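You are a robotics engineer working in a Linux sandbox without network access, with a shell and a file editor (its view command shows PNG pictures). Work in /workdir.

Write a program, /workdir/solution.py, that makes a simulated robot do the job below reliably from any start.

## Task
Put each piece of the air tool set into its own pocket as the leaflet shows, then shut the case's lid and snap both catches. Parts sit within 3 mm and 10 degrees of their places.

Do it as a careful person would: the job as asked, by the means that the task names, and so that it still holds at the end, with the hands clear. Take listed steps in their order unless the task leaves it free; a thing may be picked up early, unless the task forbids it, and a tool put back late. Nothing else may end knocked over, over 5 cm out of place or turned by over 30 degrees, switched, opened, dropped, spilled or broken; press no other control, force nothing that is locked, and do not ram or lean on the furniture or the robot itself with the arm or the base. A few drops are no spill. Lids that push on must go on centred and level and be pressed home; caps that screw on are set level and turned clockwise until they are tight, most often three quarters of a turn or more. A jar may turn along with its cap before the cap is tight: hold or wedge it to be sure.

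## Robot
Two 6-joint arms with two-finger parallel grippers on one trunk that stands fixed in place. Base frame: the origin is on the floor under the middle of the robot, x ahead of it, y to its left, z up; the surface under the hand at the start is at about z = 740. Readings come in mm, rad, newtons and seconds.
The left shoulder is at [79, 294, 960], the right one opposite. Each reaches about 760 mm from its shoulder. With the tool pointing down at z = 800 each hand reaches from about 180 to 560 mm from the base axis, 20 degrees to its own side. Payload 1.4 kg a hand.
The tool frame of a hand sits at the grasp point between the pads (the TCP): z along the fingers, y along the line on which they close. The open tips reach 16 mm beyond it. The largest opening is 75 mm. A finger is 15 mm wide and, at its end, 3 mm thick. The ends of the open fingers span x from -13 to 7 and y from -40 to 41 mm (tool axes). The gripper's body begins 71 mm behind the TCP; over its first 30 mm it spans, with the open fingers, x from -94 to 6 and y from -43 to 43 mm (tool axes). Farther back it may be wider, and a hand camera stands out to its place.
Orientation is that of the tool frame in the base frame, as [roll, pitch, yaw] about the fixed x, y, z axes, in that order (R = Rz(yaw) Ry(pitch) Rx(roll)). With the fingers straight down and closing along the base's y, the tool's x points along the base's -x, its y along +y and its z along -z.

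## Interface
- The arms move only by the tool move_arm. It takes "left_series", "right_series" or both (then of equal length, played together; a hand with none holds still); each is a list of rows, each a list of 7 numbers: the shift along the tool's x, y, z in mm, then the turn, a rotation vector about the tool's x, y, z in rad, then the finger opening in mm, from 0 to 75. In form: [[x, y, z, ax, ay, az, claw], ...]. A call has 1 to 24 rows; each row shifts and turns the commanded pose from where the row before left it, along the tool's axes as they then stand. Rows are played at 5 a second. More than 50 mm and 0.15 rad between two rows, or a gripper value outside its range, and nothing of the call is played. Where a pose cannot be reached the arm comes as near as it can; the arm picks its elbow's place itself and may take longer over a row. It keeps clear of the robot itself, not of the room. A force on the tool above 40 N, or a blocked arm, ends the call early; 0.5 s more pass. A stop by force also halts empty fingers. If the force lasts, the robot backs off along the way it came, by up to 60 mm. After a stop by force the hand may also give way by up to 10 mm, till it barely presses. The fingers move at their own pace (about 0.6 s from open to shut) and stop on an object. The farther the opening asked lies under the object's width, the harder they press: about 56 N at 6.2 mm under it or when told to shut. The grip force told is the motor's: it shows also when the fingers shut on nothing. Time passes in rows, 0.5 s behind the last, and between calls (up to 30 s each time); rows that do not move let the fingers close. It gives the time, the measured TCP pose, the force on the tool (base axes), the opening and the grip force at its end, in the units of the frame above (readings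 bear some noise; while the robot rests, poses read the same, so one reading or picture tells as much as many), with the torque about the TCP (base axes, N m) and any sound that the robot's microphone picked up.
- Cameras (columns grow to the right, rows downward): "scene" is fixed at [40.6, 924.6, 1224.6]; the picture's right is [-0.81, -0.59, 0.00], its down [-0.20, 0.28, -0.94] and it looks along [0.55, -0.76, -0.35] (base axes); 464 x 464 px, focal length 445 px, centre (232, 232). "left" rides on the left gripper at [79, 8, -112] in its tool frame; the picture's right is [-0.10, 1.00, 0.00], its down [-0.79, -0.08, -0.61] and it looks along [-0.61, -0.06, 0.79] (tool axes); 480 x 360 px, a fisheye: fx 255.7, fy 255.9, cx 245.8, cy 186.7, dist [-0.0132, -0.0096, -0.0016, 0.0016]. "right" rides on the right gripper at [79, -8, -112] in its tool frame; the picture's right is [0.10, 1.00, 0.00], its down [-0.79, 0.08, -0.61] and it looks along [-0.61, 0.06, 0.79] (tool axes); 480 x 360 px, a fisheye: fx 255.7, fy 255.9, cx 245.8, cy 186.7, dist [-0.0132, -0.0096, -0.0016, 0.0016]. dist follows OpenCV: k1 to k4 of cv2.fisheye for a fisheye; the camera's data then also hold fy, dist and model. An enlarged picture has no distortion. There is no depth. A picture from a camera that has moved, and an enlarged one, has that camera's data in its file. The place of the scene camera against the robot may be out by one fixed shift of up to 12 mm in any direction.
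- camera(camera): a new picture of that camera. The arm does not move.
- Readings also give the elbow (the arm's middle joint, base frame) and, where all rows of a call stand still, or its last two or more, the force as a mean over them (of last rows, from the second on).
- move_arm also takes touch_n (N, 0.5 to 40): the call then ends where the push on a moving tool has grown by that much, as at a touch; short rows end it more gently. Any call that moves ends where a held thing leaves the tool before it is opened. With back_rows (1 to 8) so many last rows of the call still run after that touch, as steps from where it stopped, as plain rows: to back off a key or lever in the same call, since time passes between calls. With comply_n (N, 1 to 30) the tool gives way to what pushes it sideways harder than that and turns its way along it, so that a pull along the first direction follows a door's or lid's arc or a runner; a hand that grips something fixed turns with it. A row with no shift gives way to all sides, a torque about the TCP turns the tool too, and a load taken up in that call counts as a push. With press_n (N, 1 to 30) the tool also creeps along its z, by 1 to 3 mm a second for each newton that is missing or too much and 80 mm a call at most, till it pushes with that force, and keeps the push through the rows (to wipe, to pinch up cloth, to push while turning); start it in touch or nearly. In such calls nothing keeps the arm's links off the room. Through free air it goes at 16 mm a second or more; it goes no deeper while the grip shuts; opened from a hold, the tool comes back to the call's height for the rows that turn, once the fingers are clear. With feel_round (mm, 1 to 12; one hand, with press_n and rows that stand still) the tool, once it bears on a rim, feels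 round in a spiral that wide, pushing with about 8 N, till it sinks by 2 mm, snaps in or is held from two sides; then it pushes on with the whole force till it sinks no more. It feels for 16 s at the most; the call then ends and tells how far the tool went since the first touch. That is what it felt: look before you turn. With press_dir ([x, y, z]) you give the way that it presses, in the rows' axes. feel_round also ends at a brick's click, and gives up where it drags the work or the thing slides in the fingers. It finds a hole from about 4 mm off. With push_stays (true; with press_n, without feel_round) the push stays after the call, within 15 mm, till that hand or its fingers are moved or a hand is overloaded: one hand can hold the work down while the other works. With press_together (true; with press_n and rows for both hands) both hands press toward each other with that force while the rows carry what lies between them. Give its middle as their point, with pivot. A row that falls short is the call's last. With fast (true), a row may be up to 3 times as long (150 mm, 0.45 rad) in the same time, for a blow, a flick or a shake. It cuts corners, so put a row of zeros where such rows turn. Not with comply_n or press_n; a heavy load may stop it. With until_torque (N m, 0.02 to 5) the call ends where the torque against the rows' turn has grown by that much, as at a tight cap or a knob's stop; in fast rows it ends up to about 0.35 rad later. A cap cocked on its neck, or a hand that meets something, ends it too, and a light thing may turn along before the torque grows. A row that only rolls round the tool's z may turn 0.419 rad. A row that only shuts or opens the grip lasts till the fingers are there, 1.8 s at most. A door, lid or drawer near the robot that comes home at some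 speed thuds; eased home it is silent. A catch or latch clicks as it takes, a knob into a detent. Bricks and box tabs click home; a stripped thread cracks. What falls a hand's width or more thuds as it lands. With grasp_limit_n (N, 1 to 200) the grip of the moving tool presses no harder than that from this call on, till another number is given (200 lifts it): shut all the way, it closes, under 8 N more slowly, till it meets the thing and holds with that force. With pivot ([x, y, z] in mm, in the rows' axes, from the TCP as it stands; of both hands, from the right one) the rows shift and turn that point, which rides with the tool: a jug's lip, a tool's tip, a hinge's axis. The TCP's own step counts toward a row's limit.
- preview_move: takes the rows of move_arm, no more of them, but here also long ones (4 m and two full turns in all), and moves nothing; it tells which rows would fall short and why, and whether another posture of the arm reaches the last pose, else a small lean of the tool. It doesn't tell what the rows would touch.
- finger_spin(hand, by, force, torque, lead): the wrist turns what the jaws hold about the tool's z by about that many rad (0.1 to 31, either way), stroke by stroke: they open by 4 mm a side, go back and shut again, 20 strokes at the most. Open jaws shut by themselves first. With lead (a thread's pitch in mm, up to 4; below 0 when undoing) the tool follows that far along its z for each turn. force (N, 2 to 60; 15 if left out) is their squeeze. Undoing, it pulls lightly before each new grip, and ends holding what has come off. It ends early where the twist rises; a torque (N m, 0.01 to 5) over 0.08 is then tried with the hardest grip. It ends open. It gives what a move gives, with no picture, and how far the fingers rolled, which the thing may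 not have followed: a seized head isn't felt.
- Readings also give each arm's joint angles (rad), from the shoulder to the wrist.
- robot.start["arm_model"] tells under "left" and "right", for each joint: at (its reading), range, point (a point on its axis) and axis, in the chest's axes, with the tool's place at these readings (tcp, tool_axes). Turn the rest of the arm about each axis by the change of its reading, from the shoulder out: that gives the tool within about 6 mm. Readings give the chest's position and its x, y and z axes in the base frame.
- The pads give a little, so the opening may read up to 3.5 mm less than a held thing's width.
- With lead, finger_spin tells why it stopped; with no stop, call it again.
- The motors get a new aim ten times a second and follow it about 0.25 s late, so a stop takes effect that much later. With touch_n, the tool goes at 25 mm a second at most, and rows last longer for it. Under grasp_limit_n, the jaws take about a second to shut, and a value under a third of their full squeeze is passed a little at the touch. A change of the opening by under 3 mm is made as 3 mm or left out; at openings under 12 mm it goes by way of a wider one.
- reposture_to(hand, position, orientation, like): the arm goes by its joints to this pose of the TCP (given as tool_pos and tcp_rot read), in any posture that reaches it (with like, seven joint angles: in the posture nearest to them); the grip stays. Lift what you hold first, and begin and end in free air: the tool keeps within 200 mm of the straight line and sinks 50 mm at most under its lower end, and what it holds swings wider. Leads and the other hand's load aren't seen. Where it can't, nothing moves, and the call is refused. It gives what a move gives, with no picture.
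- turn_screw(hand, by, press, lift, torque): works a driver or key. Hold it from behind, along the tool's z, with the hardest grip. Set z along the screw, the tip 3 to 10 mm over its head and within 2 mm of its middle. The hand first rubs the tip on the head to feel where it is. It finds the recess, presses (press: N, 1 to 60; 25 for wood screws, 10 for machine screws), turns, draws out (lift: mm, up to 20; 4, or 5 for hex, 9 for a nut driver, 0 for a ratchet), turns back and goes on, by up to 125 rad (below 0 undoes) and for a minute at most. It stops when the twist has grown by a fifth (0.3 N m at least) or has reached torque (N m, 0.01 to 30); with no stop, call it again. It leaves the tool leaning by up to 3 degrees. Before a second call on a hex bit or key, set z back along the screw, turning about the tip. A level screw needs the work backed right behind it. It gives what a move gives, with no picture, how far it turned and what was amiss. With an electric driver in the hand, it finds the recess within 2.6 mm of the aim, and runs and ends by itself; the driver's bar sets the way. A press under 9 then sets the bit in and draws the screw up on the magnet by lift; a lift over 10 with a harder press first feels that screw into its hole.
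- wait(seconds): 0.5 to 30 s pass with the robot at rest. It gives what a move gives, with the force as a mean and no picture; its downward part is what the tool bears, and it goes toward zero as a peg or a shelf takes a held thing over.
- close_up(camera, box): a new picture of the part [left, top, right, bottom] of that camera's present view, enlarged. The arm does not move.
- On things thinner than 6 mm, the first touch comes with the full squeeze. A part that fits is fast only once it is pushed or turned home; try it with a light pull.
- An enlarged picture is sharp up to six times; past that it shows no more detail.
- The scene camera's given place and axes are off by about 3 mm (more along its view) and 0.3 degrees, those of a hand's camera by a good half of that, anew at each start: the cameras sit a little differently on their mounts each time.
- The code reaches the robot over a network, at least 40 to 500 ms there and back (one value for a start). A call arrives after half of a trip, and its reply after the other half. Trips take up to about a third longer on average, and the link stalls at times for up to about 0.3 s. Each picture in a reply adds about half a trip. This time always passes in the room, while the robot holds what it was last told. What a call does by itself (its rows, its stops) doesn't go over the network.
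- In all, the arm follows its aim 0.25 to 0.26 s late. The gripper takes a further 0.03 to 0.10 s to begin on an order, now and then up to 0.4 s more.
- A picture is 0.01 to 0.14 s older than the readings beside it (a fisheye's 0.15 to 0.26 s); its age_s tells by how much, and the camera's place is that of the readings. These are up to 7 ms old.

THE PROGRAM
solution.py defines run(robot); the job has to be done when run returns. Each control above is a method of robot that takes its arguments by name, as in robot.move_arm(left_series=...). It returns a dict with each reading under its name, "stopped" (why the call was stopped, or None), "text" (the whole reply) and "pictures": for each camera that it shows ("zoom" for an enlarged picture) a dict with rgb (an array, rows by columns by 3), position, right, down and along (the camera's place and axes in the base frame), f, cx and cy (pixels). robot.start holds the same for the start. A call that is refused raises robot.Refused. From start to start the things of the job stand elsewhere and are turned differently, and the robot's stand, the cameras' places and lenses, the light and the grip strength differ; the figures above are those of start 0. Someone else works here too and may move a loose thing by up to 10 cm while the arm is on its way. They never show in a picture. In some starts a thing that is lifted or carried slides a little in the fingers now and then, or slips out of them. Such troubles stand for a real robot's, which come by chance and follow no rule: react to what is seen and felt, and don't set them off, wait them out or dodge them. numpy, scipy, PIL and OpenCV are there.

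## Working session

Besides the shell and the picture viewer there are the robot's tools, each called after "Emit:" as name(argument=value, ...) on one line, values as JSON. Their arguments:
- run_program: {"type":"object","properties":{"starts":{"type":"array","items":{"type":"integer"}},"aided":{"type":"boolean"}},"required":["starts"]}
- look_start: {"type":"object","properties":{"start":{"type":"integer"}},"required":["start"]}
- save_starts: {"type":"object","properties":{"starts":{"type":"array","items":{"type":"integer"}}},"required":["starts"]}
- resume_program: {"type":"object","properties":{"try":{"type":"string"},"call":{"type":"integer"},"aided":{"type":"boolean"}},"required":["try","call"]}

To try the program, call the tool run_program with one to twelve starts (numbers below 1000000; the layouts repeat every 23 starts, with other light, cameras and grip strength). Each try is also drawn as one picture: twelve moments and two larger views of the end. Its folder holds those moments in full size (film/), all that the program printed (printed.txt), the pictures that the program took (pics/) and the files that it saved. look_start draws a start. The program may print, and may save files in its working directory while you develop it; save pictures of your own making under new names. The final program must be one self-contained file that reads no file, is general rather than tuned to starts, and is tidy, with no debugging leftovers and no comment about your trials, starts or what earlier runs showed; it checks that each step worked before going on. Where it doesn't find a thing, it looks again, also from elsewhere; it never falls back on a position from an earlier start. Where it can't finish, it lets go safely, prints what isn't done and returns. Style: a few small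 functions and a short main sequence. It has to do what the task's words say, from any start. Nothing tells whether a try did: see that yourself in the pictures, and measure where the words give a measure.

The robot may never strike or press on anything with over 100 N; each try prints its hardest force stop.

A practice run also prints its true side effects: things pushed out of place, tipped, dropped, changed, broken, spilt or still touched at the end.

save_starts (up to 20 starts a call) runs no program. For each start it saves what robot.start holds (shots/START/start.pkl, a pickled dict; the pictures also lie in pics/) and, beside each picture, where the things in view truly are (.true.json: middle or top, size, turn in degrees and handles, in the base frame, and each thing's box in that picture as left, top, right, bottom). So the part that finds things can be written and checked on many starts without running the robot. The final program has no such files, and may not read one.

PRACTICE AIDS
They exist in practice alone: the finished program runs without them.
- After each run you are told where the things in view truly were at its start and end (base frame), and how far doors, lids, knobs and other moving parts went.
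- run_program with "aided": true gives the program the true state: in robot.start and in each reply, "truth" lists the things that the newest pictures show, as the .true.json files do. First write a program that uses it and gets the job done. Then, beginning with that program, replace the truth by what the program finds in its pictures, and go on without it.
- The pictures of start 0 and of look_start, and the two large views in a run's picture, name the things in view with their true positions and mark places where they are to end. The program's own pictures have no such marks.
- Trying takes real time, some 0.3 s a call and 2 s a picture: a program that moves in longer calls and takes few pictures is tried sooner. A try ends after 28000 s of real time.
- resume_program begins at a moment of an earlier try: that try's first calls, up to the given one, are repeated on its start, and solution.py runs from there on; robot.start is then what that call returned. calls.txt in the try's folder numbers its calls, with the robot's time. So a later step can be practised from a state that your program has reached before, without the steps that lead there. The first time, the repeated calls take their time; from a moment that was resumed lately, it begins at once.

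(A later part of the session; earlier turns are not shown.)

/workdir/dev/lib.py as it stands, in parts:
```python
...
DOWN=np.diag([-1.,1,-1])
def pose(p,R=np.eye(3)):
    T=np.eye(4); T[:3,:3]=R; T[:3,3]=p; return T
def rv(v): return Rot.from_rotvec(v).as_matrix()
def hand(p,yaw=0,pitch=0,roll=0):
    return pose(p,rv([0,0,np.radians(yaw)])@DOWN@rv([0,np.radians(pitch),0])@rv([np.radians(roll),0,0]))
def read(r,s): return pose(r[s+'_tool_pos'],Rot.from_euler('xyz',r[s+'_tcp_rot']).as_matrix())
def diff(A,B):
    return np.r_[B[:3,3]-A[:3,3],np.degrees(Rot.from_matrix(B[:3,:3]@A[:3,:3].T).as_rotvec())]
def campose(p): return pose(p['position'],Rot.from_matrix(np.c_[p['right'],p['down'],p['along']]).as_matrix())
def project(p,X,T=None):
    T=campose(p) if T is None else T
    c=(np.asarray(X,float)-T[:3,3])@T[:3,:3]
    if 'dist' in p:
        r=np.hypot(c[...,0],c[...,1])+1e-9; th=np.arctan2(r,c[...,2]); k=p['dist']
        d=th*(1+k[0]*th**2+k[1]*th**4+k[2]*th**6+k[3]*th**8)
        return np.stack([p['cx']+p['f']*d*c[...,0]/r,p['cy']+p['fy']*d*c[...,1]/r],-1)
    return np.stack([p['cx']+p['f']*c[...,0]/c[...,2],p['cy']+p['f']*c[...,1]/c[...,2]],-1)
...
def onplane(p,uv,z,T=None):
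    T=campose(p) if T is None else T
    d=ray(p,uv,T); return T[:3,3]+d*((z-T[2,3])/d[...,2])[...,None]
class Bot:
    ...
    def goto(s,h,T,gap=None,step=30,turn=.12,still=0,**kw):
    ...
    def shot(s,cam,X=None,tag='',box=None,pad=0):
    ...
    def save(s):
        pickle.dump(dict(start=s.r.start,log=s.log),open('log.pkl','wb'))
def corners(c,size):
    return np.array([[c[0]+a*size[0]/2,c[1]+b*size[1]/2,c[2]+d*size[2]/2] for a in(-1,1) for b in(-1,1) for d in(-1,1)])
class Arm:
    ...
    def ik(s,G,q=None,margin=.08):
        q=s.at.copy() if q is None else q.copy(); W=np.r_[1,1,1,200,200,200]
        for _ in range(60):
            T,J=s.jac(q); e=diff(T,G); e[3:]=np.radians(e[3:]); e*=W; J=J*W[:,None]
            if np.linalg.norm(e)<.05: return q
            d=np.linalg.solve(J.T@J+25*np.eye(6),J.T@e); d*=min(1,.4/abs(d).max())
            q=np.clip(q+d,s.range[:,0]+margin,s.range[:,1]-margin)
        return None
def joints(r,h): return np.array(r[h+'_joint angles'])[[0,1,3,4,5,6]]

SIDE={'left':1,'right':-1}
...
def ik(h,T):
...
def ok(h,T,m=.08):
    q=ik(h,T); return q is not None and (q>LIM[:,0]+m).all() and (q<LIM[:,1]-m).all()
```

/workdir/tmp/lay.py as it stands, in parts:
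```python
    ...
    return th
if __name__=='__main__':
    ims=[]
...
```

```bash
cd /workdir; sed -n 27,66p runs/006_start0/printed.txt | cut -c1-90; cat > tmp/t.py <<'E'
import sys; sys.path.insert(0,'dev')
from lib import *
from scipy.optimize import least_squares
np.set_printoptions(precision=2,suppress=True,linewidth=150)
d=pickle.load(open('runs/005_start0/log.pkl','rb'))
e=[e for e in d['log'] if e['kind']=='pic'][0]; p=e['p']
im=p['rgb'].astype(float); w=im.min(2)
m=(w>0.8*np.percentile(w,97)).astype(np.uint8)
cs,hi=cv2.findContours(m,cv2.RETR_CCOMP,cv2.CHAIN_APPROX_NONE)
c=max(cs,key=cv2.contourArea); hull=cv2.convexHull(c); q=cv2.approxPolyDP(hull,5,True)[:,0]
print(q)
P=onplane(p,q+.5,764); print(P)
E
python3 tmp/t.py
```

```text
(1, 0, 0) [-0.2  0.7  3.3 -0.3 -0.1 -0.2] [398.6, 3.7, 899.7] [-3.9, 2.1, -1.2]
(1, 0, 0) [-0.4  0.3  3.  -0.3  0.  -0.2] [399.4, 3.3, 899.4] [-5.3, 3.9, -1.3]
(1, 0, 0) [-0.8 -0.3  2.3 -0.3 -0.1 -0.2] [400.0, 2.7, 898.7] [-4.1, 4.2, -1.2]
(1, 0, 0) [-0.6 -0.3  2.8 -0.3 -0.1 -0.1] [401.2, 2.7, 899.2] [-5.8, 5.5, 0.0]
(-1, 0, 0) [ 0.4 -0.3  2.9 -0.3 -0.1 -0.1] [401.2, 2.7, 899.3] [-4.0, 4.7, -1.5]
(-1, 0, 0) [ 1.4 -0.8  2.9 -0.4 -0.2 -0.2] [401.2, 2.2, 899.3] [0.2, 0.1, 1.4]
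(-1, 0, 0) [ 1.8 -0.8  2.2 -0.2 -0.  -0.2] [400.6, 2.2, 898.6] [2.0, -1.7, 0.9]
(-1, 0, 0) [ 0.9  0.3 -0.3  0.1  0.3 -0.2] [398.7, 3.3, 896.1] [1.8, -2.2, 0.5]
(-1, 0, 0) [ 1.1 -0.2 -1.5  0.1  0.5 -0.2] [397.9, 2.8, 894.9] [3.8, -2.1, 0.7]
(-1, 0, 0) [ 0.2  1.2 -5.6  0.5  0.8 -0.2] [396.0, 4.2, 890.8] [3.2, -2.4, 0.3]
(-1, 0, 0) [ 0.7  1.  -6.   0.5  0.9 -0.2] [395.5, 4.0, 890.4] [4.5, -3.6, 1.3]
(-1, 0, 0) [ 1.2  0.5 -5.9  0.5  0.9 -0.2] [395.0, 3.5, 890.5] [4.9, -4.0, 1.5]
(0, 1, 0) [ 0.3  0.4 -6.8  0.6  0.9 -0.2] [394.1, 4.4, 889.6] [5.7, -4.4, -0.2]
(0, 1, 0) [-0.4  0.1 -6.7  0.6  0.9 -0.2] [393.4, 5.1, 889.7] [5.3, -3.4, 0.4]
(0, 1, 0) [-1.  -0.1 -7.1  0.6  0.9 -0.2] [392.8, 5.9, 889.3] [3.5, -4.1, 0.2]
(0, 1, 0) [-1.  -0.2 -6.6  0.6  0.9 -0.1] [392.8, 6.8, 889.8] [5.1, -4.2, 0.4]
(0, -1, 0) [-1.1  0.8 -6.6  0.6  0.9 -0.1] [392.7, 6.8, 889.8] [4.6, -3.4, 0.9]
(0, -1, 0) [-1.5  0.9 -6.6  0.6  0.9 -0.2] [392.3, 5.9, 889.8] [2.3, -1.1, 0.5]
(0, -1, 0) [-1.4  1.4 -5.6  0.5  0.8 -0.2] [392.4, 5.4, 890.8] [-2.6, 3.2, -1.7]
(0, -1, 0) [-1.1  1.7 -4.   0.4  0.6 -0.2] [392.7, 4.7, 892.4] [-5.5, 5.4, -1.9]
(0, -1, 0) [ 0.2  1.3 -2.3  0.1  0.3 -0.2] [394.0, 3.3, 894.1] [-1.0, 2.4, 0.2]
(0, -1, 0) [-0.   1.2 -0.6 -0.1  0.3 -0.2] [393.8, 2.2, 895.8] [-2.6, 3.2, -1.6]
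(0, -1, 0) [ 0.1  2.1 -0.6 -0.   0.2 -0.2] [393.9, 2.1, 895.8] [-2.5, 4.1, -1.7]
(0, -1, 0) [ 0.8  1.2  1.8 -0.3 -0.1 -0.2] [394.6, 0.2, 898.2] [-4.5, 4.7, -2.2]
(0, 0, -1) [ 0.8  1.2  2.9 -0.3 -0.1 -0.2] [394.6, 0.2, 898.3] [-4.1, 4.2, -0.7]
(0, 0, -1) [ 1.   1.2  3.8 -0.3 -0.1 -0.2] [394.8, 0.2, 898.2] [-3.2, 4.0, -0.5]
(0, 0, -1) [ 1.5  0.8  4.9 -0.4 -0.1 -0.2] [395.3, -0.2, 898.3] [-1.3, 2.1, 0.3]
(0, 0, -1) [ 1.8  0.5  4.8 -0.5 -0.3 -0.2] [395.6, -0.5, 897.2] [1.5, -0.1, 1.0]
(0, 0, 1) [ 1.6  0.6  3.8 -0.5 -0.3 -0.2] [395.4, -0.4, 897.2] [0.5, -0.5, 1.1]
(0, 0, 1) [ 1.3  0.9  2.9 -0.3 -0.1 -0.2] [395.1, -0.1, 897.3] [-4.2, 3.6, -0.7]
(0, 0, 1) [ 1.1  0.9  2.4 -0.3 -0.1 -0.2] [394.9, -0.1, 897.8] [-5.1, 4.9, -0.9]
(0, 0, 1) [ 0.9  1.2  1.4 -0.3  0.  -0.2] [394.7, 0.2, 897.8] [-3.8, 4.5, -0.9]
(0, 0, 1) [ 0.6  1.5  1.2 -0.2  0.1 -0.2] [394.4, 0.5, 898.6] [-3.7, 4.0, -1.5]
(0, 0, 1) [ 1.   0.9  2.5 -0.3 -0.1 -0.2] [394.8, -0.1, 900.9] [-0.7, 0.5, -0.3]
(0, 0, 1) [ 1.   1.1  2.8 -0.3 -0.1 -0.2] [394.8, 0.1, 902.2] [-3.7, 4.4, -1.6]
(0, 0, 1) [ 0.9  1.3  2.8 -0.3  0.  -0.2] [394.7, 0.3, 903.2] [-4.4, 3.5, -0.5]
right [-0.1  1.   2.3  0.7 -0.3 -0. ] [-4.9, -2.6, -0.5] [0.361, 0.628, 0.0, 1.339, 1.295,
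right [-0.9 -0.9 -2.6 -0.2  0.4 -0.6] [3.2, 3.1, -1.6] [0.813, 0.433, 0.0, 1.916, 0.81, 1.
right [-1.  -1.  -4.8 -0.8  0.8  0.4] [-1.1, -0.6, -1.6] [0.52, 0.384, 0.0, 1.628, 0.897, 
right [-0.   0.   4.2  0.3 -0.1  0.3] [-1.5, -2.6, 1.2] [0.723, 0.449, 0.0, 1.653, 0.869, 
[[417 401]
 [167 403]
 [ 86 236]
 [431 224]]
[[ 559.78   65.21  764.  ]
 [ 543.05 -226.77  764.  ]
 [ 369.4  -204.2   764.  ]
 [ 387.24   75.16  764.  ]]
```

```bash
cd /workdir; cat > tmp/case1.py <<'E'
import sys; sys.path.insert(0,'dev')
from lib import *
from scipy.optimize import least_squares
from scipy.ndimage import map_coordinates, gaussian_filter
np.set_printoptions(precision=2,suppress=True,linewidth=150)
d=pickle.load(open('runs/005_start0/log.pkl','rb'))
e=[e for e in d['log'] if e['kind']=='pic'][0]; p=e['p']
q=np.array([[417,402],[166,404],[85,236],[432,223.5]])+.5
def f(x):
    T=campose(p)@pose(x[:3],rv(x[3:6])); a,b=x[6],138
    X=np.array([[a,b,0],[a,-b,0],[-a,-b,0],[-a,b,0]])+[452,-50,764]
    return (project(p,X,T)-q).ravel()
s=least_squares(f,[0,0,0,0,0,0,85]); print(s.x,s.fun)
T=campose(p)@pose(s.x[:3],rv(s.x[3:6])); print(diff(campose(p),T))
# first ortho picture
xs=np.arange(-100,100,.25); ys=np.arange(-150,150,.25)
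G=np.stack(np.broadcast_arrays(xs[:,None]+452,ys[None]-50,764),-1)
uv=(project(p,G,T)-.5).astype(np.float32)
o=cv2.remap(p['rgb'],uv[...,0],uv[...,1],cv2.INTER_CUBIC)
w=o.min(2); m=(w>0.78*np.percentile(w,90)).astype(np.uint8)
cs,hi=cv2.findContours(m,cv2.RETR_CCOMP,cv2.CHAIN_APPROX_NONE)
k=max(range(len(cs)),key=lambda i:cv2.contourArea(cs[i]))
polys=[np.array([[s.x[6],138],[s.x[6],-138],[-s.x[6],-138],[-s.x[6],138]])]
for i,c in enumerate(cs):
    if hi[0,i,3]==k and cv2.contourArea(c)>1000:
        a=cv2.approxPolyDP(c,1.5,True)[:,0]; polys.append(np.c_[xs[a[:,1]],ys[a[:,0]]])
print(len(polys))
pickle.dump(polys,open('tmp/polys0.pkl','wb'))
E
python3 tmp/case1.py
cat > dev/casefit.py <<'E'
import sys; sys.path.insert(0,'/workdir/dev')
from lib import *
from scipy.optimize import least_squares
from scipy.ndimage import map_coordinates, gaussian_filter
def samples(polys,step=2.):
    P=[];N=[];I=[]
    for k,poly in enumerate(polys):
        poly=np.array(poly,float); nx=np.roll(poly,-1,0)
        sg=np.sign(np.sum(poly[:,0]*nx[:,1]-poly[:,1]*nx[:,0]))*(-1 if k==0 else 1)
        for a,b in zip(poly,nx):
            L=np.linalg.norm(b-a); n=max(1,int(L/step)); t=(b-a)/L
            for u in (np.arange(n)+.5)/n: P.append([*(a+(b-a)*u),0]); N.append([sg*t[1],-sg*t[0],0]); I.append(k)
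    return np.array(P),np.array(N),np.array(I)   # normal points to the white side
def fit(p,T,P,N,spans=(25,15,8,4,2,2)):
    w=gaussian_filter(p['rgb'][...,1].astype(float),.7); H,W=w.shape
    white=np.percentile(p['rgb'].min(2),96)
    for sp in spans:
        uv=project(p,P,T); t=project(p,P+np.cross(N,[0,0,1])*.5,T)-uv; n=np.c_[-t[:,1],t[:,0]]
        n*=np.sign(((project(p,P+N*.5,T)-uv)*n).sum(1))[:,None]/np.linalg.norm(n,axis=1,keepdims=True)
        s=np.arange(-sp-1.5,sp+1.6,.5); Q=uv[:,None]+s[None,:,None]*n[:,None]-.5
        v=map_coordinates(w,[Q[...,1],Q[...,0]],order=1,mode='nearest')
        g=(v[:,4:]-v[:,:-4]); k=np.argmax(g[:,1:-1]*(1-.3*abs(s[3:-3])/sp),1)+1; i=np.arange(len(P))
        a,b,c=g[i,k-1],g[i,k],g[i,k+1]; off=s[k+2]+.5*np.clip(.5*(a-c)/np.minimum(a-2*b+c,-1e-6),-1,1)
        good=(b>.15*white)&(v[i,np.minimum(k+5,len(s)-1)]>.7*white)&(uv>3).all(1)&(uv<[W-3,H-3]).all(1)&(((P-T[:3,3])@T[:3,2])>10)
        tgt=uv+off[:,None]*n
        if good.sum()<30: return T,0,9,None
        f=lambda x:((project(p,P[good],T@pose(x[:3],rv(x[3:]/200)))-tgt[good])*n[good]).sum(1)
        r=least_squares(f,np.zeros(6),loss='cauchy',f_scale=max(.3,sp/5)); T=T@pose(r.x[:3],rv(r.x[3:]/200))
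    return T,(abs(r.fun)<.7).sum()/len(P),np.median(abs(r.fun)),(good,tgt)
def coarse(p,T,polys):
    """shift and turn in the plane by template matching"""
    xs=np.arange(-160,160,2.); ys=np.arange(-210,210,2.)
    G=np.stack(np.broadcast_arrays(xs[:,None],ys[None],0),-1)
    uv=(project(p,G,T)-.5).astype(np.float32); uv[((G-T[:3,3])@T[:3,2])<10]=-9
    w=p['rgb'].min(2).astype(np.float32); white=np.percentile(w,96)
    o=cv2.remap(np.where(w>.78*white,1,-1).astype(np.float32),uv[...,0],uv[...,1],cv2.INTER_LINEAR)
    best=(-1e9,)
    for a in np.radians(np.arange(-8,9,2)):
      for sc in(.9,.95,1,1.05,1.1):
        t=np.full((110,160),-.5,np.float32)
        for k,q in enumerate(polys):
            q=np.array(q)@rv([0,0,a])[:2,:2].T*sc; cv2.fillPoly(t,[np.round(q[:,::-1]/2+[80,55]).astype(np.int32)],-1 if k else 1)
        r=cv2.matchTemplate(o,t,cv2.TM_CCORR); i,j=np.unravel_index(r.argmax(),r.shape)
        if r[i,j]>best[0]: best=(r[i,j],a,sc,xs[i+55],ys[j+80])
    _,a,sc,x,y=best; T=np.linalg.inv(pose([x,y,0],rv([0,0,a])))@T; T[:3,3]/=sc
    return T
E
cat > tmp/case2.py <<'E'
import sys; sys.path.insert(0,'dev')
from casefit import *
np.set_printoptions(precision=1,suppress=True,linewidth=150)
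polys=pickle.load(open('tmp/polys0.pkl','rb'))
P,N,I=samples(polys)
out=[]
xs=np.arange(-100,100,.2); ys=np.arange(-150,150,.2)
G=np.stack(np.broadcast_arrays(xs[:,None],ys[None],0),-1); stack=[]
for run,c in(('006_start0',[452,-50,764]),('006_start3',[452,0,764])):
    d=pickle.load(open(f'runs/{run}/log.pkl','rb'))
    for e in d['log']:
        if e['kind']!='pic': continue
        p=e['p']; T0=pose(-np.array(c))@campose(p)
        T,fr,med,_=fit(p,coarse(p,T0,polys),P,N,(10,6,4,2,2))
        out.append((run,e,T,fr,med))
        if fr>.4:
            uv=(project(p,G,T)-.5).astype(np.float32)
            w=p['rgb'][...,1].astype(np.float32); w/=np.percentile(p['rgb'].min(2),96)
            o=cv2.remap(w,uv[...,0],uv[...,1],cv2.INTER_CUBIC,borderValue=np.nan); stack.append(o.astype(np.float16))
print([round(o[3],2) for o in out])
pickle.dump(out,open('tmp/fits.pkl','wb'))
S=np.array(stack); M=np.vstack([np.nanpercentile(S[:,i:i+100].astype(np.float32),65,axis=0) if 0 else np.sort(np.nan_to_num(S[:,i:i+100]),0)[int(len(S)*.68)] for i in range(0,1000,100)]).astype(np.float32)
np.save('tmp/ortho.npy',M); cv2.imwrite('tmp/a.png',np.clip(M*220,0,255)[::-1,::-1])
E
time python3 tmp/case2.py
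```

```text
[ 6.58  7.15  5.17  0.08  0.05 -0.05 81.49] [ 0.67 -0.04  0.12  0.04 -0.1  -0.31 -0.47  0.3 ]
[9.42 5.67 0.53 0.87 4.66 3.78]
14
[np.float64(0.14), np.float64(0.54), np.float64(0.73), np.float64(0.58), np.float64(0.82), np.float64(0.42), np.float64(0.78), np.float64(0.7), np.float64(0.57), np.float64(0.78), np.float64(0.68), np.float64(0.57), np.float64(0.59), np.float64(0.7), np.float64(0.81), np.float64(0.66), np.float64(0.48), np.float64(0.65), np.float64(0.73), np.float64(0.83), np.float64(0.8), np.float64(0.62), np.float64(0.81), np.float64(0.66), np.float64(0.54), np.float64(0.78), np.float64(0.86), np.float64(0.53), np.float64(0.83), np.float64(0.79), np.float64(0.61), np.float64(0.76), np.float64(0.73), np.float64(0.77), np.float64(0.86), np.float64(0.72), np.float64(0.86), np.float64(0.75), np.float64(0.81), np.float64(0.56), np.float64(0.72), np.float64(0.59), np.float64(0.79), np.float64(0.55), np.float64(0.86), np.float64(0.85), np.float64(0.9), np.float64(0.76), np.float64(0.75), np.float64(0.73), np.float64(0.67), np.float64(0.75), np.float64(0.53), np.float64(0.55), np.float64(0.78), np.float64(0.62), np.float64(0.78), np.float64(0.85), np.float64(0.49), np.float64(0.65), np.float64(0.83), np.float64(0.79), np.float64(0.61), np.float64(0.84), np.float64(0.67), np.float64(0.83), np.float64(0.74), np.float64(0.59), np.float64(0.69), np.float64(0.72), np.float64(0.67), np.float64(0.86), np.float64(0.69), np.float64(0.5), np.float64(0.69), np.float64(0.76), np.float64(0.8), np.float64(0.82), np.float64(0.67), np.float64(0.62), np.float64(0.72), np.float64(0.66), np.float64(0.64), np.float64(0.66), np.float64(0.44), np.float64(0.63), np.float64(0.68), np.float64(0.51), np.float64(0.53), np.float64(0.57), np.float64(0.62), np.float64(0.56), np.float64(0.58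), np.float64(0.53), np.float64(0.56), np.float64(0.45), np.float64(0.45), np.float64(0.69), np.float64(0.46), np.float64(0.68), np.float64(0.74), np.float64(0.65), np.float64(0.62), np.float64(0.59)][ WARN:0@99.623] global loadsave.cpp:1063 imwrite_ Unsupported depth image for selected encoder is fallbacked to CV_8U.

real	1m40.241s
user	1m14.567s
sys	0m27.012s
```

View /workdir/tmp/a.png

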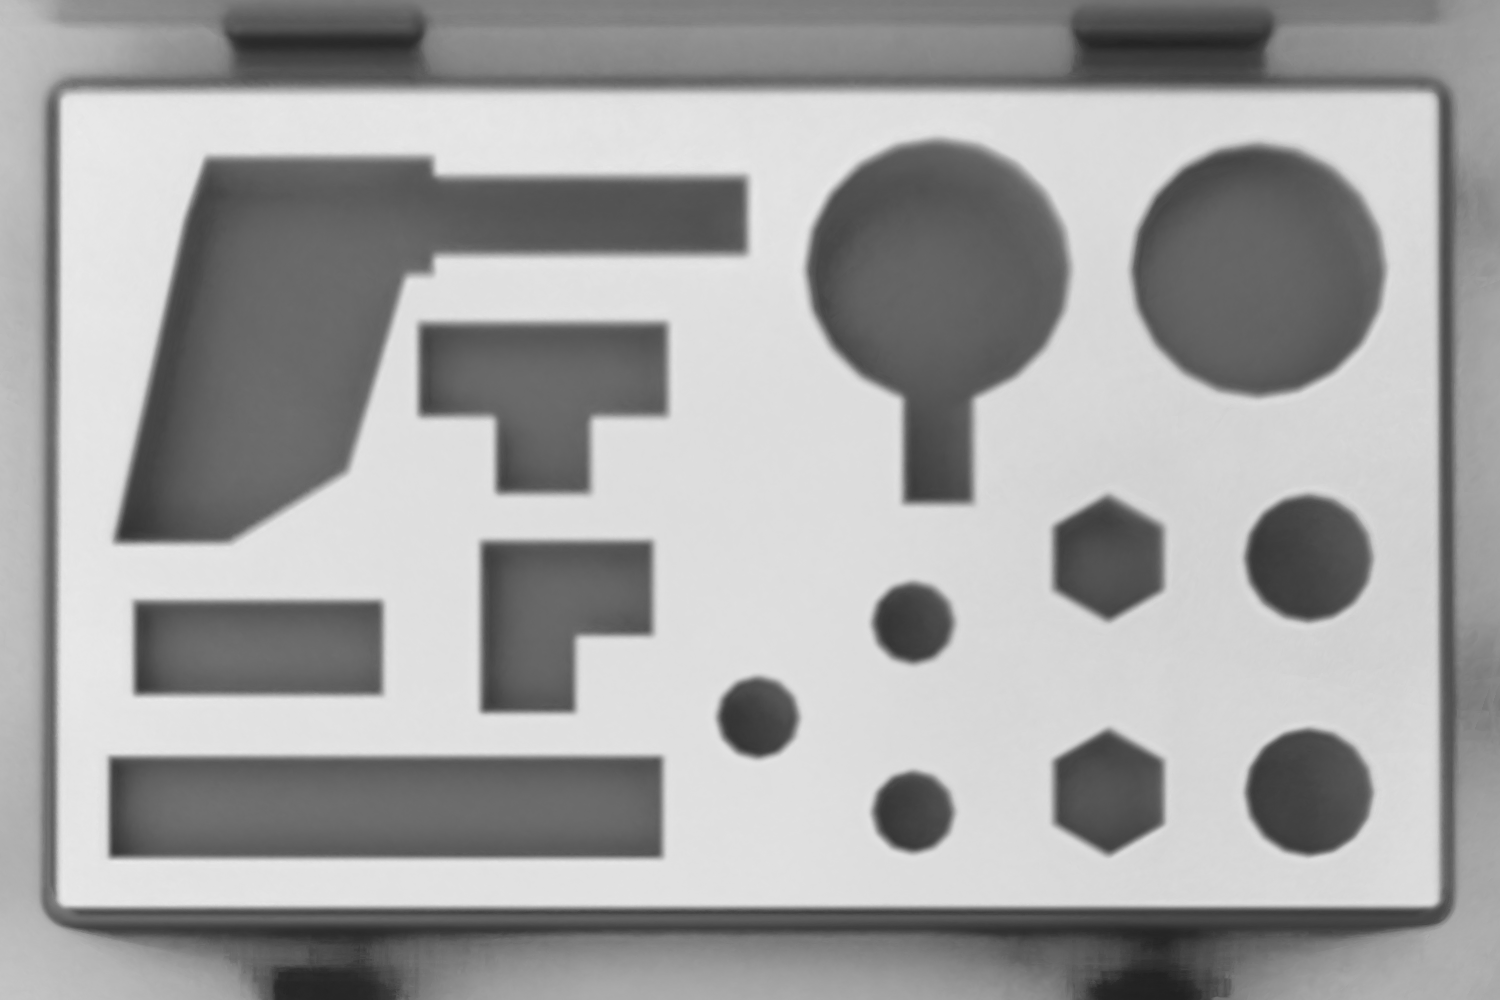

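```bash
cd /workdir; cat > tmp/case3.py <<'E'
import sys; sys.path.insert(0,'dev')
from casefit import *
np.set_printoptions(precision=2,suppress=True,linewidth=170)
M=np.load('tmp/ortho.npy')
def px(l): return np.array([[(499-y)/5,(749-x)/5] for x,y in l])
polys=dict(foam=px([(58,90),(1440,90),(1440,907),(58,907)]),
 gun=px([(207,157),(433,157),(433,177),(748,177),(748,254),(433,254),(433,273),(405,273),(348,470),(232,541),(114,541),(187,222)]),
 tee=px([(419,323),(668,323),(668,415),(590,415),(590,493),(497,493),(497,415),(419,415)]),
 elbow=px([(481,541),(653,541),(653,635),(575,635),(575,712),(481,712)]),
 straight=px([(134,601),(383,601),(383,694),(134,694)]),
 chuck=px([(109,757),(663,757),(663,857),(109,857)]),
 stem=px([(904,405),(973,405),(973,502),(904,502)]),
 hex1=px([(1108,494),(1164,526),(1164,588),(1108,620),(1053,588),(1053,526)]),
 hex2=px([(1108,729),(1164,761),(1164,823),(1108,855),(1053,823),(1053,761)]))
def edge(P,N):
    s=np.arange(-2,2.01,.05); Q=(P[:,None]+s[None,:,None]*N[:,None]+[100,150])*5
    v=map_coordinates(M,[Q[...,0],Q[...,1]],order=1); g=np.abs(np.diff(v,axis=1))**3
    return P+N*((g*(s[1:]-.025)).sum(1)/g.sum(1))[:,None]
for k,p in polys.items():
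    L=[]
    for a,b in zip(p,np.roll(p,-1,0)):
        t=(b-a)/np.linalg.norm(b-a); n=np.array([t[1],-t[0]]); u=np.linspace(.25,.75,20)
        E=edge(a+u[:,None]*(b-a),np.tile(n,(20,1))); c=E.mean(0)
        if np.linalg.norm(b-a)>20: n=np.linalg.svd(E-c)[2][1]
        L.append((n,n@c))
    V=np.array([np.linalg.solve([L[i-1][0],L[i][0]],[L[i-1][1],L[i][1]]) for i in range(len(L))])
    print(k,V.round(1).tolist(),V.mean(0))
for k,c,r in [('gauge',(938,269),26.2),('tape',(1258,269),25.2),('n',(758,717),8.1),('n',(913,622),8.1),('n',(913,811),8.1),('c',(1308,557),12.7),('c',(1308,792),12.7)]:
    c=px([c])[0]; a=np.linspace(-2.7,2.7,200); N=np.c_[np.cos(a),np.sin(a)]; E=edge(c+r*N,N)
    s=least_squares(lambda x:np.linalg.norm(E-x[:2],axis=1)-x[2],[*c,r]); print(k,s.x,s.fun.min().round(2),s.fun.max().round(2))
E
python3 tmp/case3.py
```

```text
foam [[81.9, 137.8], [81.8, -137.8], [-81.6, -138.1], [-81.7, 138.8]] [0.09 0.17]
gun [[68.5, 108.9], [68.7, 63.2], [64.6, 63.2], [64.6, 0.4], [49.0, 0.4], [48.9, 63.2], [45.0, 63.2], [45.0, 68.7], [5.6, 80.3], [-8.6, 104.1], [-8.7, 127.2], [53.7, 113.5]] [41.36 71.36]
tee [[35.4, 66.2], [35.4, 16.3], [16.6, 16.3], [16.6, 31.8], [1.2, 31.8], [1.2, 50.7], [16.6, 50.7], [16.6, 66.2]] [17.47 41.24]
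elbow [[-8.3, 53.8], [-8.3, 19.3], [-27.2, 19.3], [-27.2, 34.9], [-42.6, 34.9], [-42.6, 53.7]] [-26.02  35.98]
straight [[-20.2, 123.1], [-20.2, 73.3], [-39.1, 73.3], [-39.1, 123.1]] [-29.65  98.19]
chuck [[-51.4, 128.1], [-51.4, 17.3], [-71.7, 17.3], [-71.7, 128.1]] [-61.54  72.7 ]
stem [[18.8, -30.8], [18.8, -44.7], [-0.7, -44.7], [-0.7, -30.8]] [  9.05 -37.75]
hex1 [[0.9, -71.7], [-5.4, -82.9], [-18.1, -82.9], [-24.4, -71.8], [-18.0, -60.8], [-5.4, -60.8]] [-11.73 -71.81]
hex2 [[-45.8, -71.7], [-52.2, -83.0], [-65.0, -83.0], [-71.3, -72.0], [-64.8, -60.9], [-52.1, -60.9]] [-58.54 -71.9 ]
gauge [ 45.9  -37.79  26.12] -0.22 0.27
tape [  45.8  -101.81   25.16] -0.23 0.25
n [-43.6   -1.75   7.98] -0.11 0.11
n [-24.65 -32.77   7.96] -0.11 0.14
n [-62.51 -32.77   7.99] -0.11 0.13
c [ -11.76 -111.86   12.58] -0.14 0.15
c [ -58.57 -111.95   12.6 ] -0.16 0.17
```

```bash
cd /workdir; cat >> dev/casefit.py <<'E'
def ring(x,y,r,n=20,a0=0,a1=360):
    a=np.radians(np.linspace(a0,a1,n,endpoint=(a1-a0)<360)); return [(x+r*np.cos(t),y+r*np.sin(t)) for t in a]
POLYS=[[(81.8,138),(81.8,-138),(-81.7,-138),(-81.7,138)],
[(68.6,108.9),(68.6,63.2),(64.6,63.2),(64.6,.4),(49,.4),(49,63.2),(45,63.2),(45,68.7),(5.6,80.3),(-8.6,104.1),(-8.6,127.2),(53.7,113.5)],
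[(35.4,66.2),(35.4,16.3),(16.6,16.3),(16.6,31.8),(1.2,31.8),(1.2,50.7),(16.6,50.7),(16.6,66.2)],
[(-8.3,53.8),(-8.3,19.3),(-27.2,19.3),(-27.2,34.9),(-42.6,34.9),(-42.6,53.8)],
[(-20.2,123.1),(-20.2,73.3),(-39.1,73.3),(-39.1,123.1)],
[(-51.4,128.1),(-51.4,17.3),(-71.7,17.3),(-71.7,128.1)],
ring(45.9,-37.8,26.2,23,-164.6,164.6)+[(-.7,-30.8),(-.7,-44.7)],ring(45.8,-101.8,25.25,24),
ring(-43.6,-1.8,8.05,16),ring(-24.6,-32.8,8.05,16),ring(-62.5,-32.8,8.05,16),
ring(-11.7,-71.8,12.75,6),ring(-58.5,-71.9,12.75,6),ring(-11.7,-111.9,12.65),ring(-58.5,-111.9,12.65)]
E
cat > tmp/kin1.py <<'E'
import sys; sys.path.insert(0,'dev')
from casefit import *
np.set_printoptions(precision=2,suppress=True,linewidth=170)
P,N,I=samples(POLYS); out=[]
for run,e,T,fr,med in pickle.load(open('tmp/fits.pkl','rb')):
    if fr<.4: continue
    T,fr,med,_=fit(e['p'],T,P,N,(3,2,2))
    c=[451,-50 if run.endswith('0') else 0,764]; h=e['h']
    C=pose(c)@T; Rd=read(e['r'],h); mount=np.linalg.inv(Rd)@campose(e['p']); Tt=C@np.linalg.inv(mount)
    out.append(dict(run=run,h=h,cam=C,read=Rd,mount=mount,q=joints(e['r'],h),cmd=e['cmd'],fr=fr,med=med,force=e['r'][h+'_force']))
    if len(out)%4==0: print(run[-1],h[0],'%.2f %.2f'%(fr,med),diff(Rd,Tt),np.degrees(ik(h,Tt)-ik(h,Rd)),joints(e['r'],h))
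pickle.dump(out,open('tmp/kin.pkl','wb'))
E
python3 tmp/kin1.py
```

```text
0 l 0.96 0.08 [-1.31  4.39 -5.81 -0.66  4.18  3.32] [-1.48  2.79 -2.6   3.31 -1.8   2.05] [0.35 0.58 1.56 0.86 1.47 0.49]
0 l 0.83 0.07 [-4.01  3.35 -6.44 -0.4   4.65  3.22] [-1.35  2.77 -2.09  3.05 -1.85  2.17] [ 0.39  0.38  1.64  0.96  1.39 -0.34]
0 l 0.78 0.10 [ -1.83  14.04 -11.14   1.14   4.37   3.47] [-2.11  2.12 -1.21  3.02 -2.14  1.69] [ 0.83  0.62  1.4   0.94  1.64 -0.66]
0 l 0.66 0.10 [-4.77  5.18 -5.87  0.32  3.73  3.8 ] [-1.4   2.36 -1.71  2.67 -1.8   2.23] [ 0.53  0.53  1.39  1.3   1.54 -0.83]
0 l 0.93 0.10 [-1.01  7.25 -8.32 -0.4   3.59  3.18] [-1.89  2.39 -1.7   2.49 -2.01  1.56] [0.55 0.5  1.59 0.91 1.78 0.46]
0 l 0.74 0.07 [-0.3   7.49 -4.54  0.96  3.68  3.74] [-1.67  2.81 -2.99  3.59 -1.52  1.96] [0.63 0.81 1.07 1.32 1.51 0.07]
0 r 0.89 0.10 [-6.03 -0.2   1.63  0.08  0.5  -0.17] [ 0.28 -0.84  0.73  0.57 -0.21  0.52] [ 0.52  0.38  1.63  0.9   1.71 -0.07]
0 r 0.82 0.15 [-3.88 -1.43  0.84  0.17  0.37 -0.45] [-0.13 -0.74  0.98 -0.06 -0.29  0.34] [ 0.38  0.52  1.5   1.12  1.25 -1.15]
0 r 0.95 0.12 [-2.59  0.73  2.28 -0.15  0.36 -0.41] [ 0.16 -0.48  0.32  0.38 -0.    0.6 ] [0.26 0.69 1.28 1.27 1.31 0.95]
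0 r 0.77 0.09 [-1.88 -1.81  0.74 -0.07  0.46 -0.89] [-0.22 -0.2   0.25  0.32 -0.33  0.63] [ 0.72  0.73  1.26  1.27  1.54 -0.61]
0 r 0.91 0.10 [-4.6  -2.01  0.42 -0.12  0.41 -0.59] [ 0.05 -0.77  1.22  0.02 -0.05  0.65] [0.61 0.73 1.26 1.01 1.68 0.24]
0 r 0.83 0.11 [-2.44 -0.81  0.42 -0.45  0.07 -0.75] [ 0.16 -0.57  0.91 -0.03  0.29  0.92] [0.56 0.89 0.97 1.33 1.58 1.22]
3 l 0.66 0.09 [-0.29  5.45 -2.41  0.43  1.27 -0.46] [-0.65  0.47 -0.04  0.79 -0.41 -1.16] [ 0.73  0.78  1.33  1.13  1.59 -0.7 ]
3 l 0.97 0.10 [-1.74  5.18 -2.13  0.04  1.71 -0.72] [-0.68  1.   -1.02  1.69 -0.81 -1.36] [0.47 0.8  0.97 1.3  1.49 0.46]
3 l 0.98 0.10 [-3.26  4.69 -2.89  0.61  1.95 -0.86] [-0.49  0.61 -0.17  1.18 -0.77 -1.35] [0.66 0.53 1.34 1.2  1.81 0.89]
3 l 0.84 0.14 [-2.41  2.31 -2.99  0.05  1.23 -0.79] [-0.28  0.26  0.35  0.54 -0.58 -1.1 ] [ 0.59  0.61  1.21  1.36  1.49 -1.06]
3 l 0.87 0.12 [-2.07  6.37 -4.47  0.73  1.39 -0.77] [-0.64  0.26  0.55  0.66 -0.63 -1.32] [ 0.74  0.47  1.62  0.85  1.62 -0.74]
3 l 0.86 0.15 [-3.35  3.24 -3.05  0.12  1.07 -0.73] [-0.34  0.17  0.45  0.63 -0.46 -1.07] [ 0.48  0.51  1.49  1.06  1.34 -1.15]
3 l 0.96 0.09 [-2.15  4.93 -1.72  0.01  1.81 -0.56] [-0.72  0.7  -0.51  1.29 -0.85 -1.28] [0.5  0.67 1.21 1.25 1.67 0.58]
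3 r 0.98 0.14 [-4.46  0.28  0.55 -1.36 -0.13 -2.42] [ 1.1  -0.48  0.31  1.01  1.93  3.23] [0.45 0.18 1.88 0.89 1.67 0.81]
3 r 0.63 0.13 [-2.86 -5.71  5.09 -1.04 -1.45 -2.18] [ 0.29 -0.68  0.48  0.96  1.65  2.69] [ 0.9   0.57  1.7   0.92  1.87 -0.92]
3 r 0.81 0.13 [-1.06 -1.64 -1.25 -2.92  0.4  -2.51] [ 0.73  0.15 -0.7   1.68  2.38  3.26] [0.54 0.58 1.47 1.05 1.32 1.45]
3 r 0.87 0.12 [-2.89  0.93 -1.3  -2.74  0.63 -1.88] [ 0.9   0.08 -0.33  1.12  2.1   3.03] [0.37 0.75 1.18 1.28 1.31 1.07]
3 r 0.62 0.11 [-4.85 -0.4   1.23 -2.35 -0.08 -2.02] [ 0.85 -0.61  0.65  0.49  1.98  3.04] [0.4  0.56 1.62 1.03 1.45 0.15]
3 r 0.97 0.18 [-4.24  0.19  1.07 -1.36 -0.63 -2.34] [ 1.2  -0.4   0.21  1.16  2.    3.37] [0.56 0.24 1.83 0.91 1.78 1.02]
```

```bash
cd /workdir; cat >> dev/lib.py <<'E'
def fk(h,q):
    sg=SIDE[h]; Y=np.array([0,1.,0])
    T=pose([60,300*sg,960],rv([0,0,-sg*q[0]]))@pose([20,0,0],rv(Y*q[1]))@pose([0,0,264],rv(Y*(q[2]-np.pi/2)))@pose([245,0,60],rv(Y*(q[3]-np.pi/2)))
    return T@pose([0,0,-74],rv([sg*(q[4]-np.pi/2),0,0])@rv([0,0,sg*q[5]])@DOWN)@pose([44,0,166.3])
E
cat > tmp/kin2.py <<'E'
import sys; sys.path.insert(0,'dev')
from casefit import *
np.set_printoptions(precision=2,suppress=True,linewidth=170)
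D=pickle.load(open('tmp/kin.pkl','rb'))
print(diff(fk('left',ik('left',D[0]['read'])),D[0]['read']),diff(fk('right',ik('right',D[-1]['read'])),D[-1]['read']))
def grav(h,q):
    # torque shapes
    a2=q[1]; a4=q[1]+q[2]-np.pi/2; a5=a4+q[3]-np.pi/2
    t5=-np.sin(a5)*.13*1.2; t4=t5+(.245*np.cos(a4)+.06*np.sin(a4))*1.9; t2=t4+.264*np.sin(a2)*3.2
    return np.array([0,t2,t4,t5,np.sin(q[4]-np.pi/2)*.08,0])*9.8
for run in('006_start0','006_start3'):
  for h in('left','right'):
    E=[e for e in D if e['run']==run and e['h']==h and e['fr']>.6]
    for e in E: e['qr']=ik(h,e['read']); e['lag']=ik(h,e['cmd'])-e['qr']
    for name,mask in(('offsets',[1,0,0,0,0]),('+mount',[1,1,0,0,0]),('+case',[1,1,1,0,0]),('+grav',[1,1,1,1,0]),('+backlash',[1,1,1,1,1])):
        m=np.repeat(mask,6)
        def res(x,raw=False):
            x=x*m; out=[]
            for e in E:
                q=e['qr']+np.radians(x[:6]+x[18:24]*grav(h,e['qr'])*.1+x[24:30]*np.tanh(e['lag']/.002))
                C=pose(x[12:15],rv([0,0,x[17]/57.3]))@fk(h,q)@e['mount']@pose(x[6:9],rv(np.radians(x[9:12])))
                d=diff(C@np.linalg.inv(e['mount']),e['cam']@np.linalg.inv(e['mount'])); out.append(d*(1 if raw else np.array([1,1,1,4,4,4])))
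            return np.array(out) if raw else np.r_[np.ravel(out),x*np.repeat([.1,.3,.1,.1,.1],6)*np.r_[np.ones(9),4,4,4,np.ones(18)]]
        s=least_squares(res,np.zeros(30)); print(run[-1],h,name,res(s.x,True).std(0),np.abs(res(s.x,True).mean(0)).max().round(2))
    print(s.x.reshape(5,6))
    print('lag deg',np.degrees(np.percentile([e['lag'] for e in E],[5,25,50,75,95],axis=0)))
E
python3 tmp/kin2.py
```

```text
[ 0. -0. -0. -0. -0.  0.] [ 0.  0. -0. -0.  0.  0.]
0 left offsets [1.4  2.76 1.19 0.22 0.29 0.16] 0.5
0 left +mount [0.9  1.83 1.05 0.19 0.25 0.16] 0.32
0 left +case [0.56 1.04 0.49 0.14 0.23 0.15] 0.04
0 left +grav [0.56 0.88 0.4  0.12 0.12 0.15] 0.03
0 left +backlash [0.5  0.6  0.3  0.1  0.11 0.1 ] 0.02
[[-2.66 -1.28 -0.52  3.34 -1.79  3.03]
 [-0.07  0.01  3.06 -0.32  0.01 -0.01]
 [ 1.97  4.56 -6.08  0.    0.   -1.98]
 [ 0.    1.07  2.35  5.9  -3.57 -0.  ]
 [-0.14 -0.07 -0.01 -0.03 -0.08 -0.09]]
lag deg [[-0.31 -1.11 -0.58 -0.47 -0.69 -0.18]
 [-0.17 -0.95 -0.09 -0.33 -0.42 -0.01]
 [-0.01 -0.25  0.11 -0.13 -0.08  0.32]
 [ 0.09  0.44  0.45  0.08  0.19  0.5 ]
 [ 0.32  0.69  0.66  0.28  0.35  0.64]]
0 right offsets [1.25 1.2  1.22 0.3  0.21 0.2 ] 0.18
0 right +mount [0.64 0.72 0.82 0.16 0.2  0.19] 0.09
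0 right +case [0.73 0.75 0.61 0.15 0.18 0.19] 0.04
0 right +grav [0.55 0.66 0.51 0.14 0.15 0.19] 0.04
0 right +backlash [0.44 0.45 0.48 0.14 0.13 0.11] 0.03
[[ 0.1  -0.55  0.11 -0.09 -0.19  0.33]
 [ 0.1  -0.04 -3.09 -0.35 -0.03 -0.04]
 [-0.37  1.52  0.62 -0.    0.   -0.28]
 [-0.    0.68  0.59  5.13 -3.99  0.  ]
 [-0.16 -0.02  0.06 -0.02 -0.   -0.  ]]
lag deg [[-0.36 -1.2  -0.31 -0.91 -0.54 -0.9 ]
 [-0.22 -0.9   0.09 -0.65 -0.33 -0.63]
 [ 0.04 -0.61  0.35 -0.28 -0.2  -0.38]
 [ 0.18  0.08  0.6  -0.06  0.2   0.2 ]
 [ 0.34  0.6   1.03  0.23  0.56  0.37]]
3 left offsets [0.87 1.39 0.52 0.15 0.23 0.15] 0.23
3 left +mount [0.85 1.24 0.43 0.17 0.18 0.15] 0.2
3 left +case [0.61 0.9  0.47 0.17 0.18 0.15] 0.04
3 left +grav [0.47 0.84 0.32 0.16 0.1  0.15] 0.03
3 left +backlash [0.39 0.48 0.29 0.16 0.09 0.09] 0.03
[[-0.88 -1.07  0.84  1.01 -0.8  -0.85]
 [-0.37  1.04 -0.04  0.05  0.08  0.13]
 [ 0.73  1.94 -3.87 -0.   -0.   -0.74]
 [ 0.    0.58  0.01  6.41 -0.32  0.  ]
 [-0.15 -0.05 -0.07 -0.07 -0.03 -0.03]]
lag deg [[-0.29 -0.84 -1.43 -0.41 -0.64 -0.42]
 [-0.13 -0.72 -0.52 -0.02 -0.31 -0.22]
 [ 0.02 -0.19 -0.08  0.13  0.15  0.22]
 [ 0.16  0.72  0.2   0.3   0.28  0.49]
 [ 0.22  1.26  0.47  0.73  0.47  0.68]]
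3 right offsets [1.18 1.75 0.61 0.21 0.2  0.16] 0.08
3 right +mount [0.76 1.06 0.47 0.18 0.2  0.16] 0.1
3 right +case [0.74 0.92 0.52 0.18 0.2  0.16] 0.01
3 right +grav [0.69 0.84 0.46 0.15 0.14 0.16] 0.01
3 right +backlash [0.42 0.32 0.49 0.14 0.11 0.08] 0.01
[[ 0.31 -1.07  0.73  0.45  1.87  3.06]
 [ 0.59 -0.14 -3.14 -0.22 -0.07 -0.13]
 [ 0.07 -0.26 -1.1   0.   -0.    0.39]
 [ 0.    0.68  0.17  6.41 -4.27  0.  ]
 [-0.17 -0.06 -0.01 -0.01 -0.09 -0.02]]
lag deg [[-0.29 -0.94 -0.54 -0.7  -0.42 -0.72]
 [-0.19 -0.76 -0.19 -0.43 -0.29 -0.47]
 [-0.02 -0.52  0.24 -0.31 -0.04 -0.09]
 [ 0.23  0.54  0.56  0.1   0.43  0.34]
 [ 0.29  0.92  0.77  0.28  0.65  0.44]]
```

```bash
cd /workdir; cat > solution.py <<'E'
import sys,time
sys.path.insert(0,'/workdir/dev')
from lib import *
def pathok(h,A,T):
    return all(ok(h,pose(A[:3,3]*(1-t)+T[:3,3]*t,A[:3,:3]@rv(t*Rot.from_matrix(A[:3,:3].T@T[:3,:3]).as_rotvec())),.1) for t in np.linspace(0,1,12))
def run(robot):
    b=Bot(robot); rng=np.random.default_rng(0); truth={}
    for t in robot.start['truth']: truth[(t['name'],tuple(t['centre']))]=t
    c=[t for t in robot.start['truth'] if 'catch' in t['name']][0]
    c=np.array(c['centre'])+[106,-85 if 'left' in c['name'] else 85,7]
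    case=corners(c,[190,284,0])
    b.shot('scene',corners(c+[140,0,90],[130,300,200]),tag='lid')
    b.shot('scene',corners(c+[160,0,180],[60,120,40]),tag='lid')
    b.shot('scene',corners(c+[110,140,10],[60,30,60]),tag='lid')
    b.shot('scene',corners(c+[-100,85,-5],[50,50,30]),tag='lid')
    S=campose(robot.start['pictures']['scene'])[:3,3]
    p=np.array([330,380,900.]); v=p-S; az=np.degrees(np.arctan2(v[1],v[0])); el=np.degrees(np.arctan2(-v[2],np.hypot(*v[:2])))
    for yaw,pitch,roll in((az+90,0,-el),(az,0,0),(az+45,0,0)):
        for gap in(75,0):
            T=hand(p,yaw,pitch,roll)
            if not ok('left',T): print('no',yaw,ik('left',T)); T=hand(p,yaw)
            b.goto('left',T,gap,still=4)
            b.shot('scene',corners(p+[0,0,110],[200,200,260]),tag='hand')
            b.shot('scene',corners(p+[0,0,35],[110,110,110]),tag='hand')
    for h in('left','right'):
        sg=SIDE[h]; n=0
        b.goto(h,hand([330,sg*200,900]))
        for gap in(0,20,40,75):
            b.goto(h,b.cmd[h],gap,still=4); b.shot(h,box=[140,90,360,310],tag='fingers')
        while n<12:
            p=c+[rng.uniform(-110,-10),sg*rng.uniform(-40,200),rng.uniform(70,170)]
            T=hand(p,rng.uniform(-110,110),rng.uniform(-25,20),rng.uniform(-10,10))
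            if not ok(h,T,.15): continue
            C=T@np.linalg.inv(read(robot.start,h))@campose(robot.start['pictures'][h])
            uv=project(robot.start['pictures'][h],corners(c,[120,200,0]),C)
            if uv.min()<15 or uv[:,0].max()>465 or uv[:,1].max()>270: continue
            if max((T@[-94,y,-71,1])[0] for y in(-45,45))>c[0]+90 or C[2,3]<850: continue
            if not pathok(h,b.cmd[h],T): continue
            n+=1; b.goto(h,T,still=2); b.shot(h,case,pad=10,tag='case')
        b.goto(h,hand([330,sg*200,900])); done=set()
        for t in truth.values():
            if 'case' in t['name'] or t['centre'][1]*sg<0 or t['name'] in done: continue
            if np.hypot(t['centre'][0]-60,t['centre'][1]-300*sg)>460 and 'gun' not in t['name']: continue
            done.add(t['name']); P=np.array(t['centre']); az=np.degrees(np.arctan2(P[1]-300*sg,P[0]-60))
            for yaw,pitch in((-80,0),(0,-28),(0,-10),(0,0),(0,25),(80,0),(80,25),(-80,25)):
                R=hand([0,0,0],az+yaw,pitch)[:3,:3]; d=R@[-.55,0,.83]
                C=P-d*(215 if pitch>-20 else 260); T=pose(C-R@[79,0,-112],R)
                if T[2,3]<812 or not ok(h,T,.1) or not pathok(h,b.cmd[h],T): continue
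                if max((T@[-94,y,-71,1])[0] for y in(-45,45))>c[0]+80 and abs(T[1,3]-c[1])<250: continue
                b.goto(h,T,still=2); b.shot(h,corners(P,[max(t['size'])*.9+8]*2+[t['size'][2]+10]),tag=t['name'],pad=5)
            b.shot('scene',corners(P,[max(t['size'])+20]*3),tag=t['name'])
        b.goto(h,hand([330,sg*300,900])); b.goto(h,hand([280,sg*400,950]))
    b.save()
E
```

```text
(no output)
```

Emit:
run_program(starts=[0], aided=true)

```text
start 0: the program ran to its end; ended at 279 s after 204 calls; force stops 0; side effects: none; picture: runs/007_start0/film.png
truly, at the start (base frame, mm): blow gun middle [572.0, 222.0, 751.0], turned -126.0 degrees; dial gauge middle [402.0, -404.0, 752.0], turned -106.0 degrees; thread tape roll middle [334.0, -261.0, 749.0], turned 45.0 degrees; tire chuck middle [381.0, 187.0, 749.0], turned -83.0 degrees; quick coupler middle [438.0, -474.0, 762.0], turned -139.0 degrees; hex reducer middle [502.0, -338.0, 755.0], turned -112.0 degrees; quick coupler middle [422.0, -235.0, 762.0], turned 79.0 degrees; hex reducer middle [388.0, -562.0, 755.0], turned -29.0 degrees; steel nipple middle [533.0, -224.0, 760.0], turned 174.0 degrees; steel nipple middle [477.0, -286.0, 760.0], turned 15.0 degrees; steel nipple middle [352.0, -470.0, 760.0], turned -169.0 degrees; tee connector middle [309.0, 181.0, 748.0], turned -68.0 degrees; elbow connector middle [483.0, 343.0, 748.0], turned 121.0 degrees; straight connector middle [313.0, 79.0, 748.0], turned 123.0 degrees; left case catch middle [346.0, 35.0, 757.0], turned to 60.0 degrees (shut 0.0, open 60.0); air tool case middle [452.0, -50.0, 752.0], turned -90.0 degrees
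truly, at the end (base frame, mm): blow gun middle [572.0, 222.0, 751.0], turned -126.0 degrees; dial gauge middle [402.0, -404.0, 752.0], turned -106.0 degrees; thread tape roll middle [296.0, -219.0, 749.0], turned 34.0 degrees; tire chuck middle [381.0, 187.0, 749.0], turned -83.0 degrees; quick coupler middle [438.0, -474.0, 762.0], turned -139.0 degrees; hex reducer middle [502.0, -338.0, 755.0], turned -112.0 degrees; quick coupler middle [422.0, -235.0, 762.0], turned 79.0 degrees; hex reducer middle [388.0, -562.0, 755.0], turned -29.0 degrees; steel nipple middle [533.0, -224.0, 760.0], turned 174.0 degrees; steel nipple middle [477.0, -286.0, 760.0], turned 15.0 degrees; steel nipple middle [352.0, -470.0, 760.0], turned -169.0 degrees; tee connector middle [309.0, 181.0, 748.0], turned -68.0 degrees; elbow connector middle [483.0, 343.0, 748.0], turned 121.0 degrees; straight connector middle [313.0, 79.0, 748.0], turned 123.0 degrees; right case catch middle [346.0, -135.0, 757.0], turned to 60.0 degrees (shut 0.0, open 60.0); left case catch middle [346.0, 35.0, 757.0], turned to 60.0 degrees (shut 0.0, open 60.0)
truly, parts that move: left case catch turns from 0 (shut) to 60 (open) degrees: 60 at the start, 60 to 60 on the way, 60 at the end; right case catch turns from 0 (shut) to 60 (open) degrees: 60 at the start, 60 to 60 on the way, 60 at the end; clear case lid turns from 0 (shut) to 108 (open) degrees: 108 at the start, 108 to 108 on the way, 108 at the end
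```

```bash
cd /workdir; cat runs/007_start0/printed.txt; cat > tmp/show.py <<'E'
import sys,pickle,numpy as np,cv2
def montage(ims,n,sc=1,out='tmp/a.png',labels=None):
    H=max(i.shape[0] for i in ims); W=max(i.shape[1] for i in ims); rows=(len(ims)+n-1)//n
    M=np.zeros((rows*H,n*W,3),np.uint8)
    for k,i in enumerate(ims):
        i=np.ascontiguousarray(i[...,::-1])
        if labels is not None: cv2.putText(i,str(labels[k]),(3,int(14/min(sc,1))),0,0.5/min(sc,1),(0,255,255),1 if sc>.7 else 2)
        M[k//n*H:k//n*H+i.shape[0],k%n*W:k%n*W+i.shape[1]]=i
    if sc!=1: M=cv2.resize(M,None,fx=sc,fy=sc,interpolation=cv2.INTER_AREA if sc<1 else cv2.INTER_CUBIC)
    cv2.imwrite(out,M); print(M.shape)
if __name__=='__main__':
    d=pickle.load(open(f'runs/{sys.argv[1]}/log.pkl','rb'))
    E=[(i,e) for i,e in enumerate(d['log']) if e['kind']=='pic' and any(t in e['tag'] for t in sys.argv[4:])]
    montage([e['p']['rgb'] for i,e in E],int(sys.argv[2]),float(sys.argv[3]),labels=[f"{i} {e['tag']}" for i,e in E])
E
python3 tmp/show.py 007_start0 4 0.8 lid hand
```

```text
(1485, 1485, 3)
```

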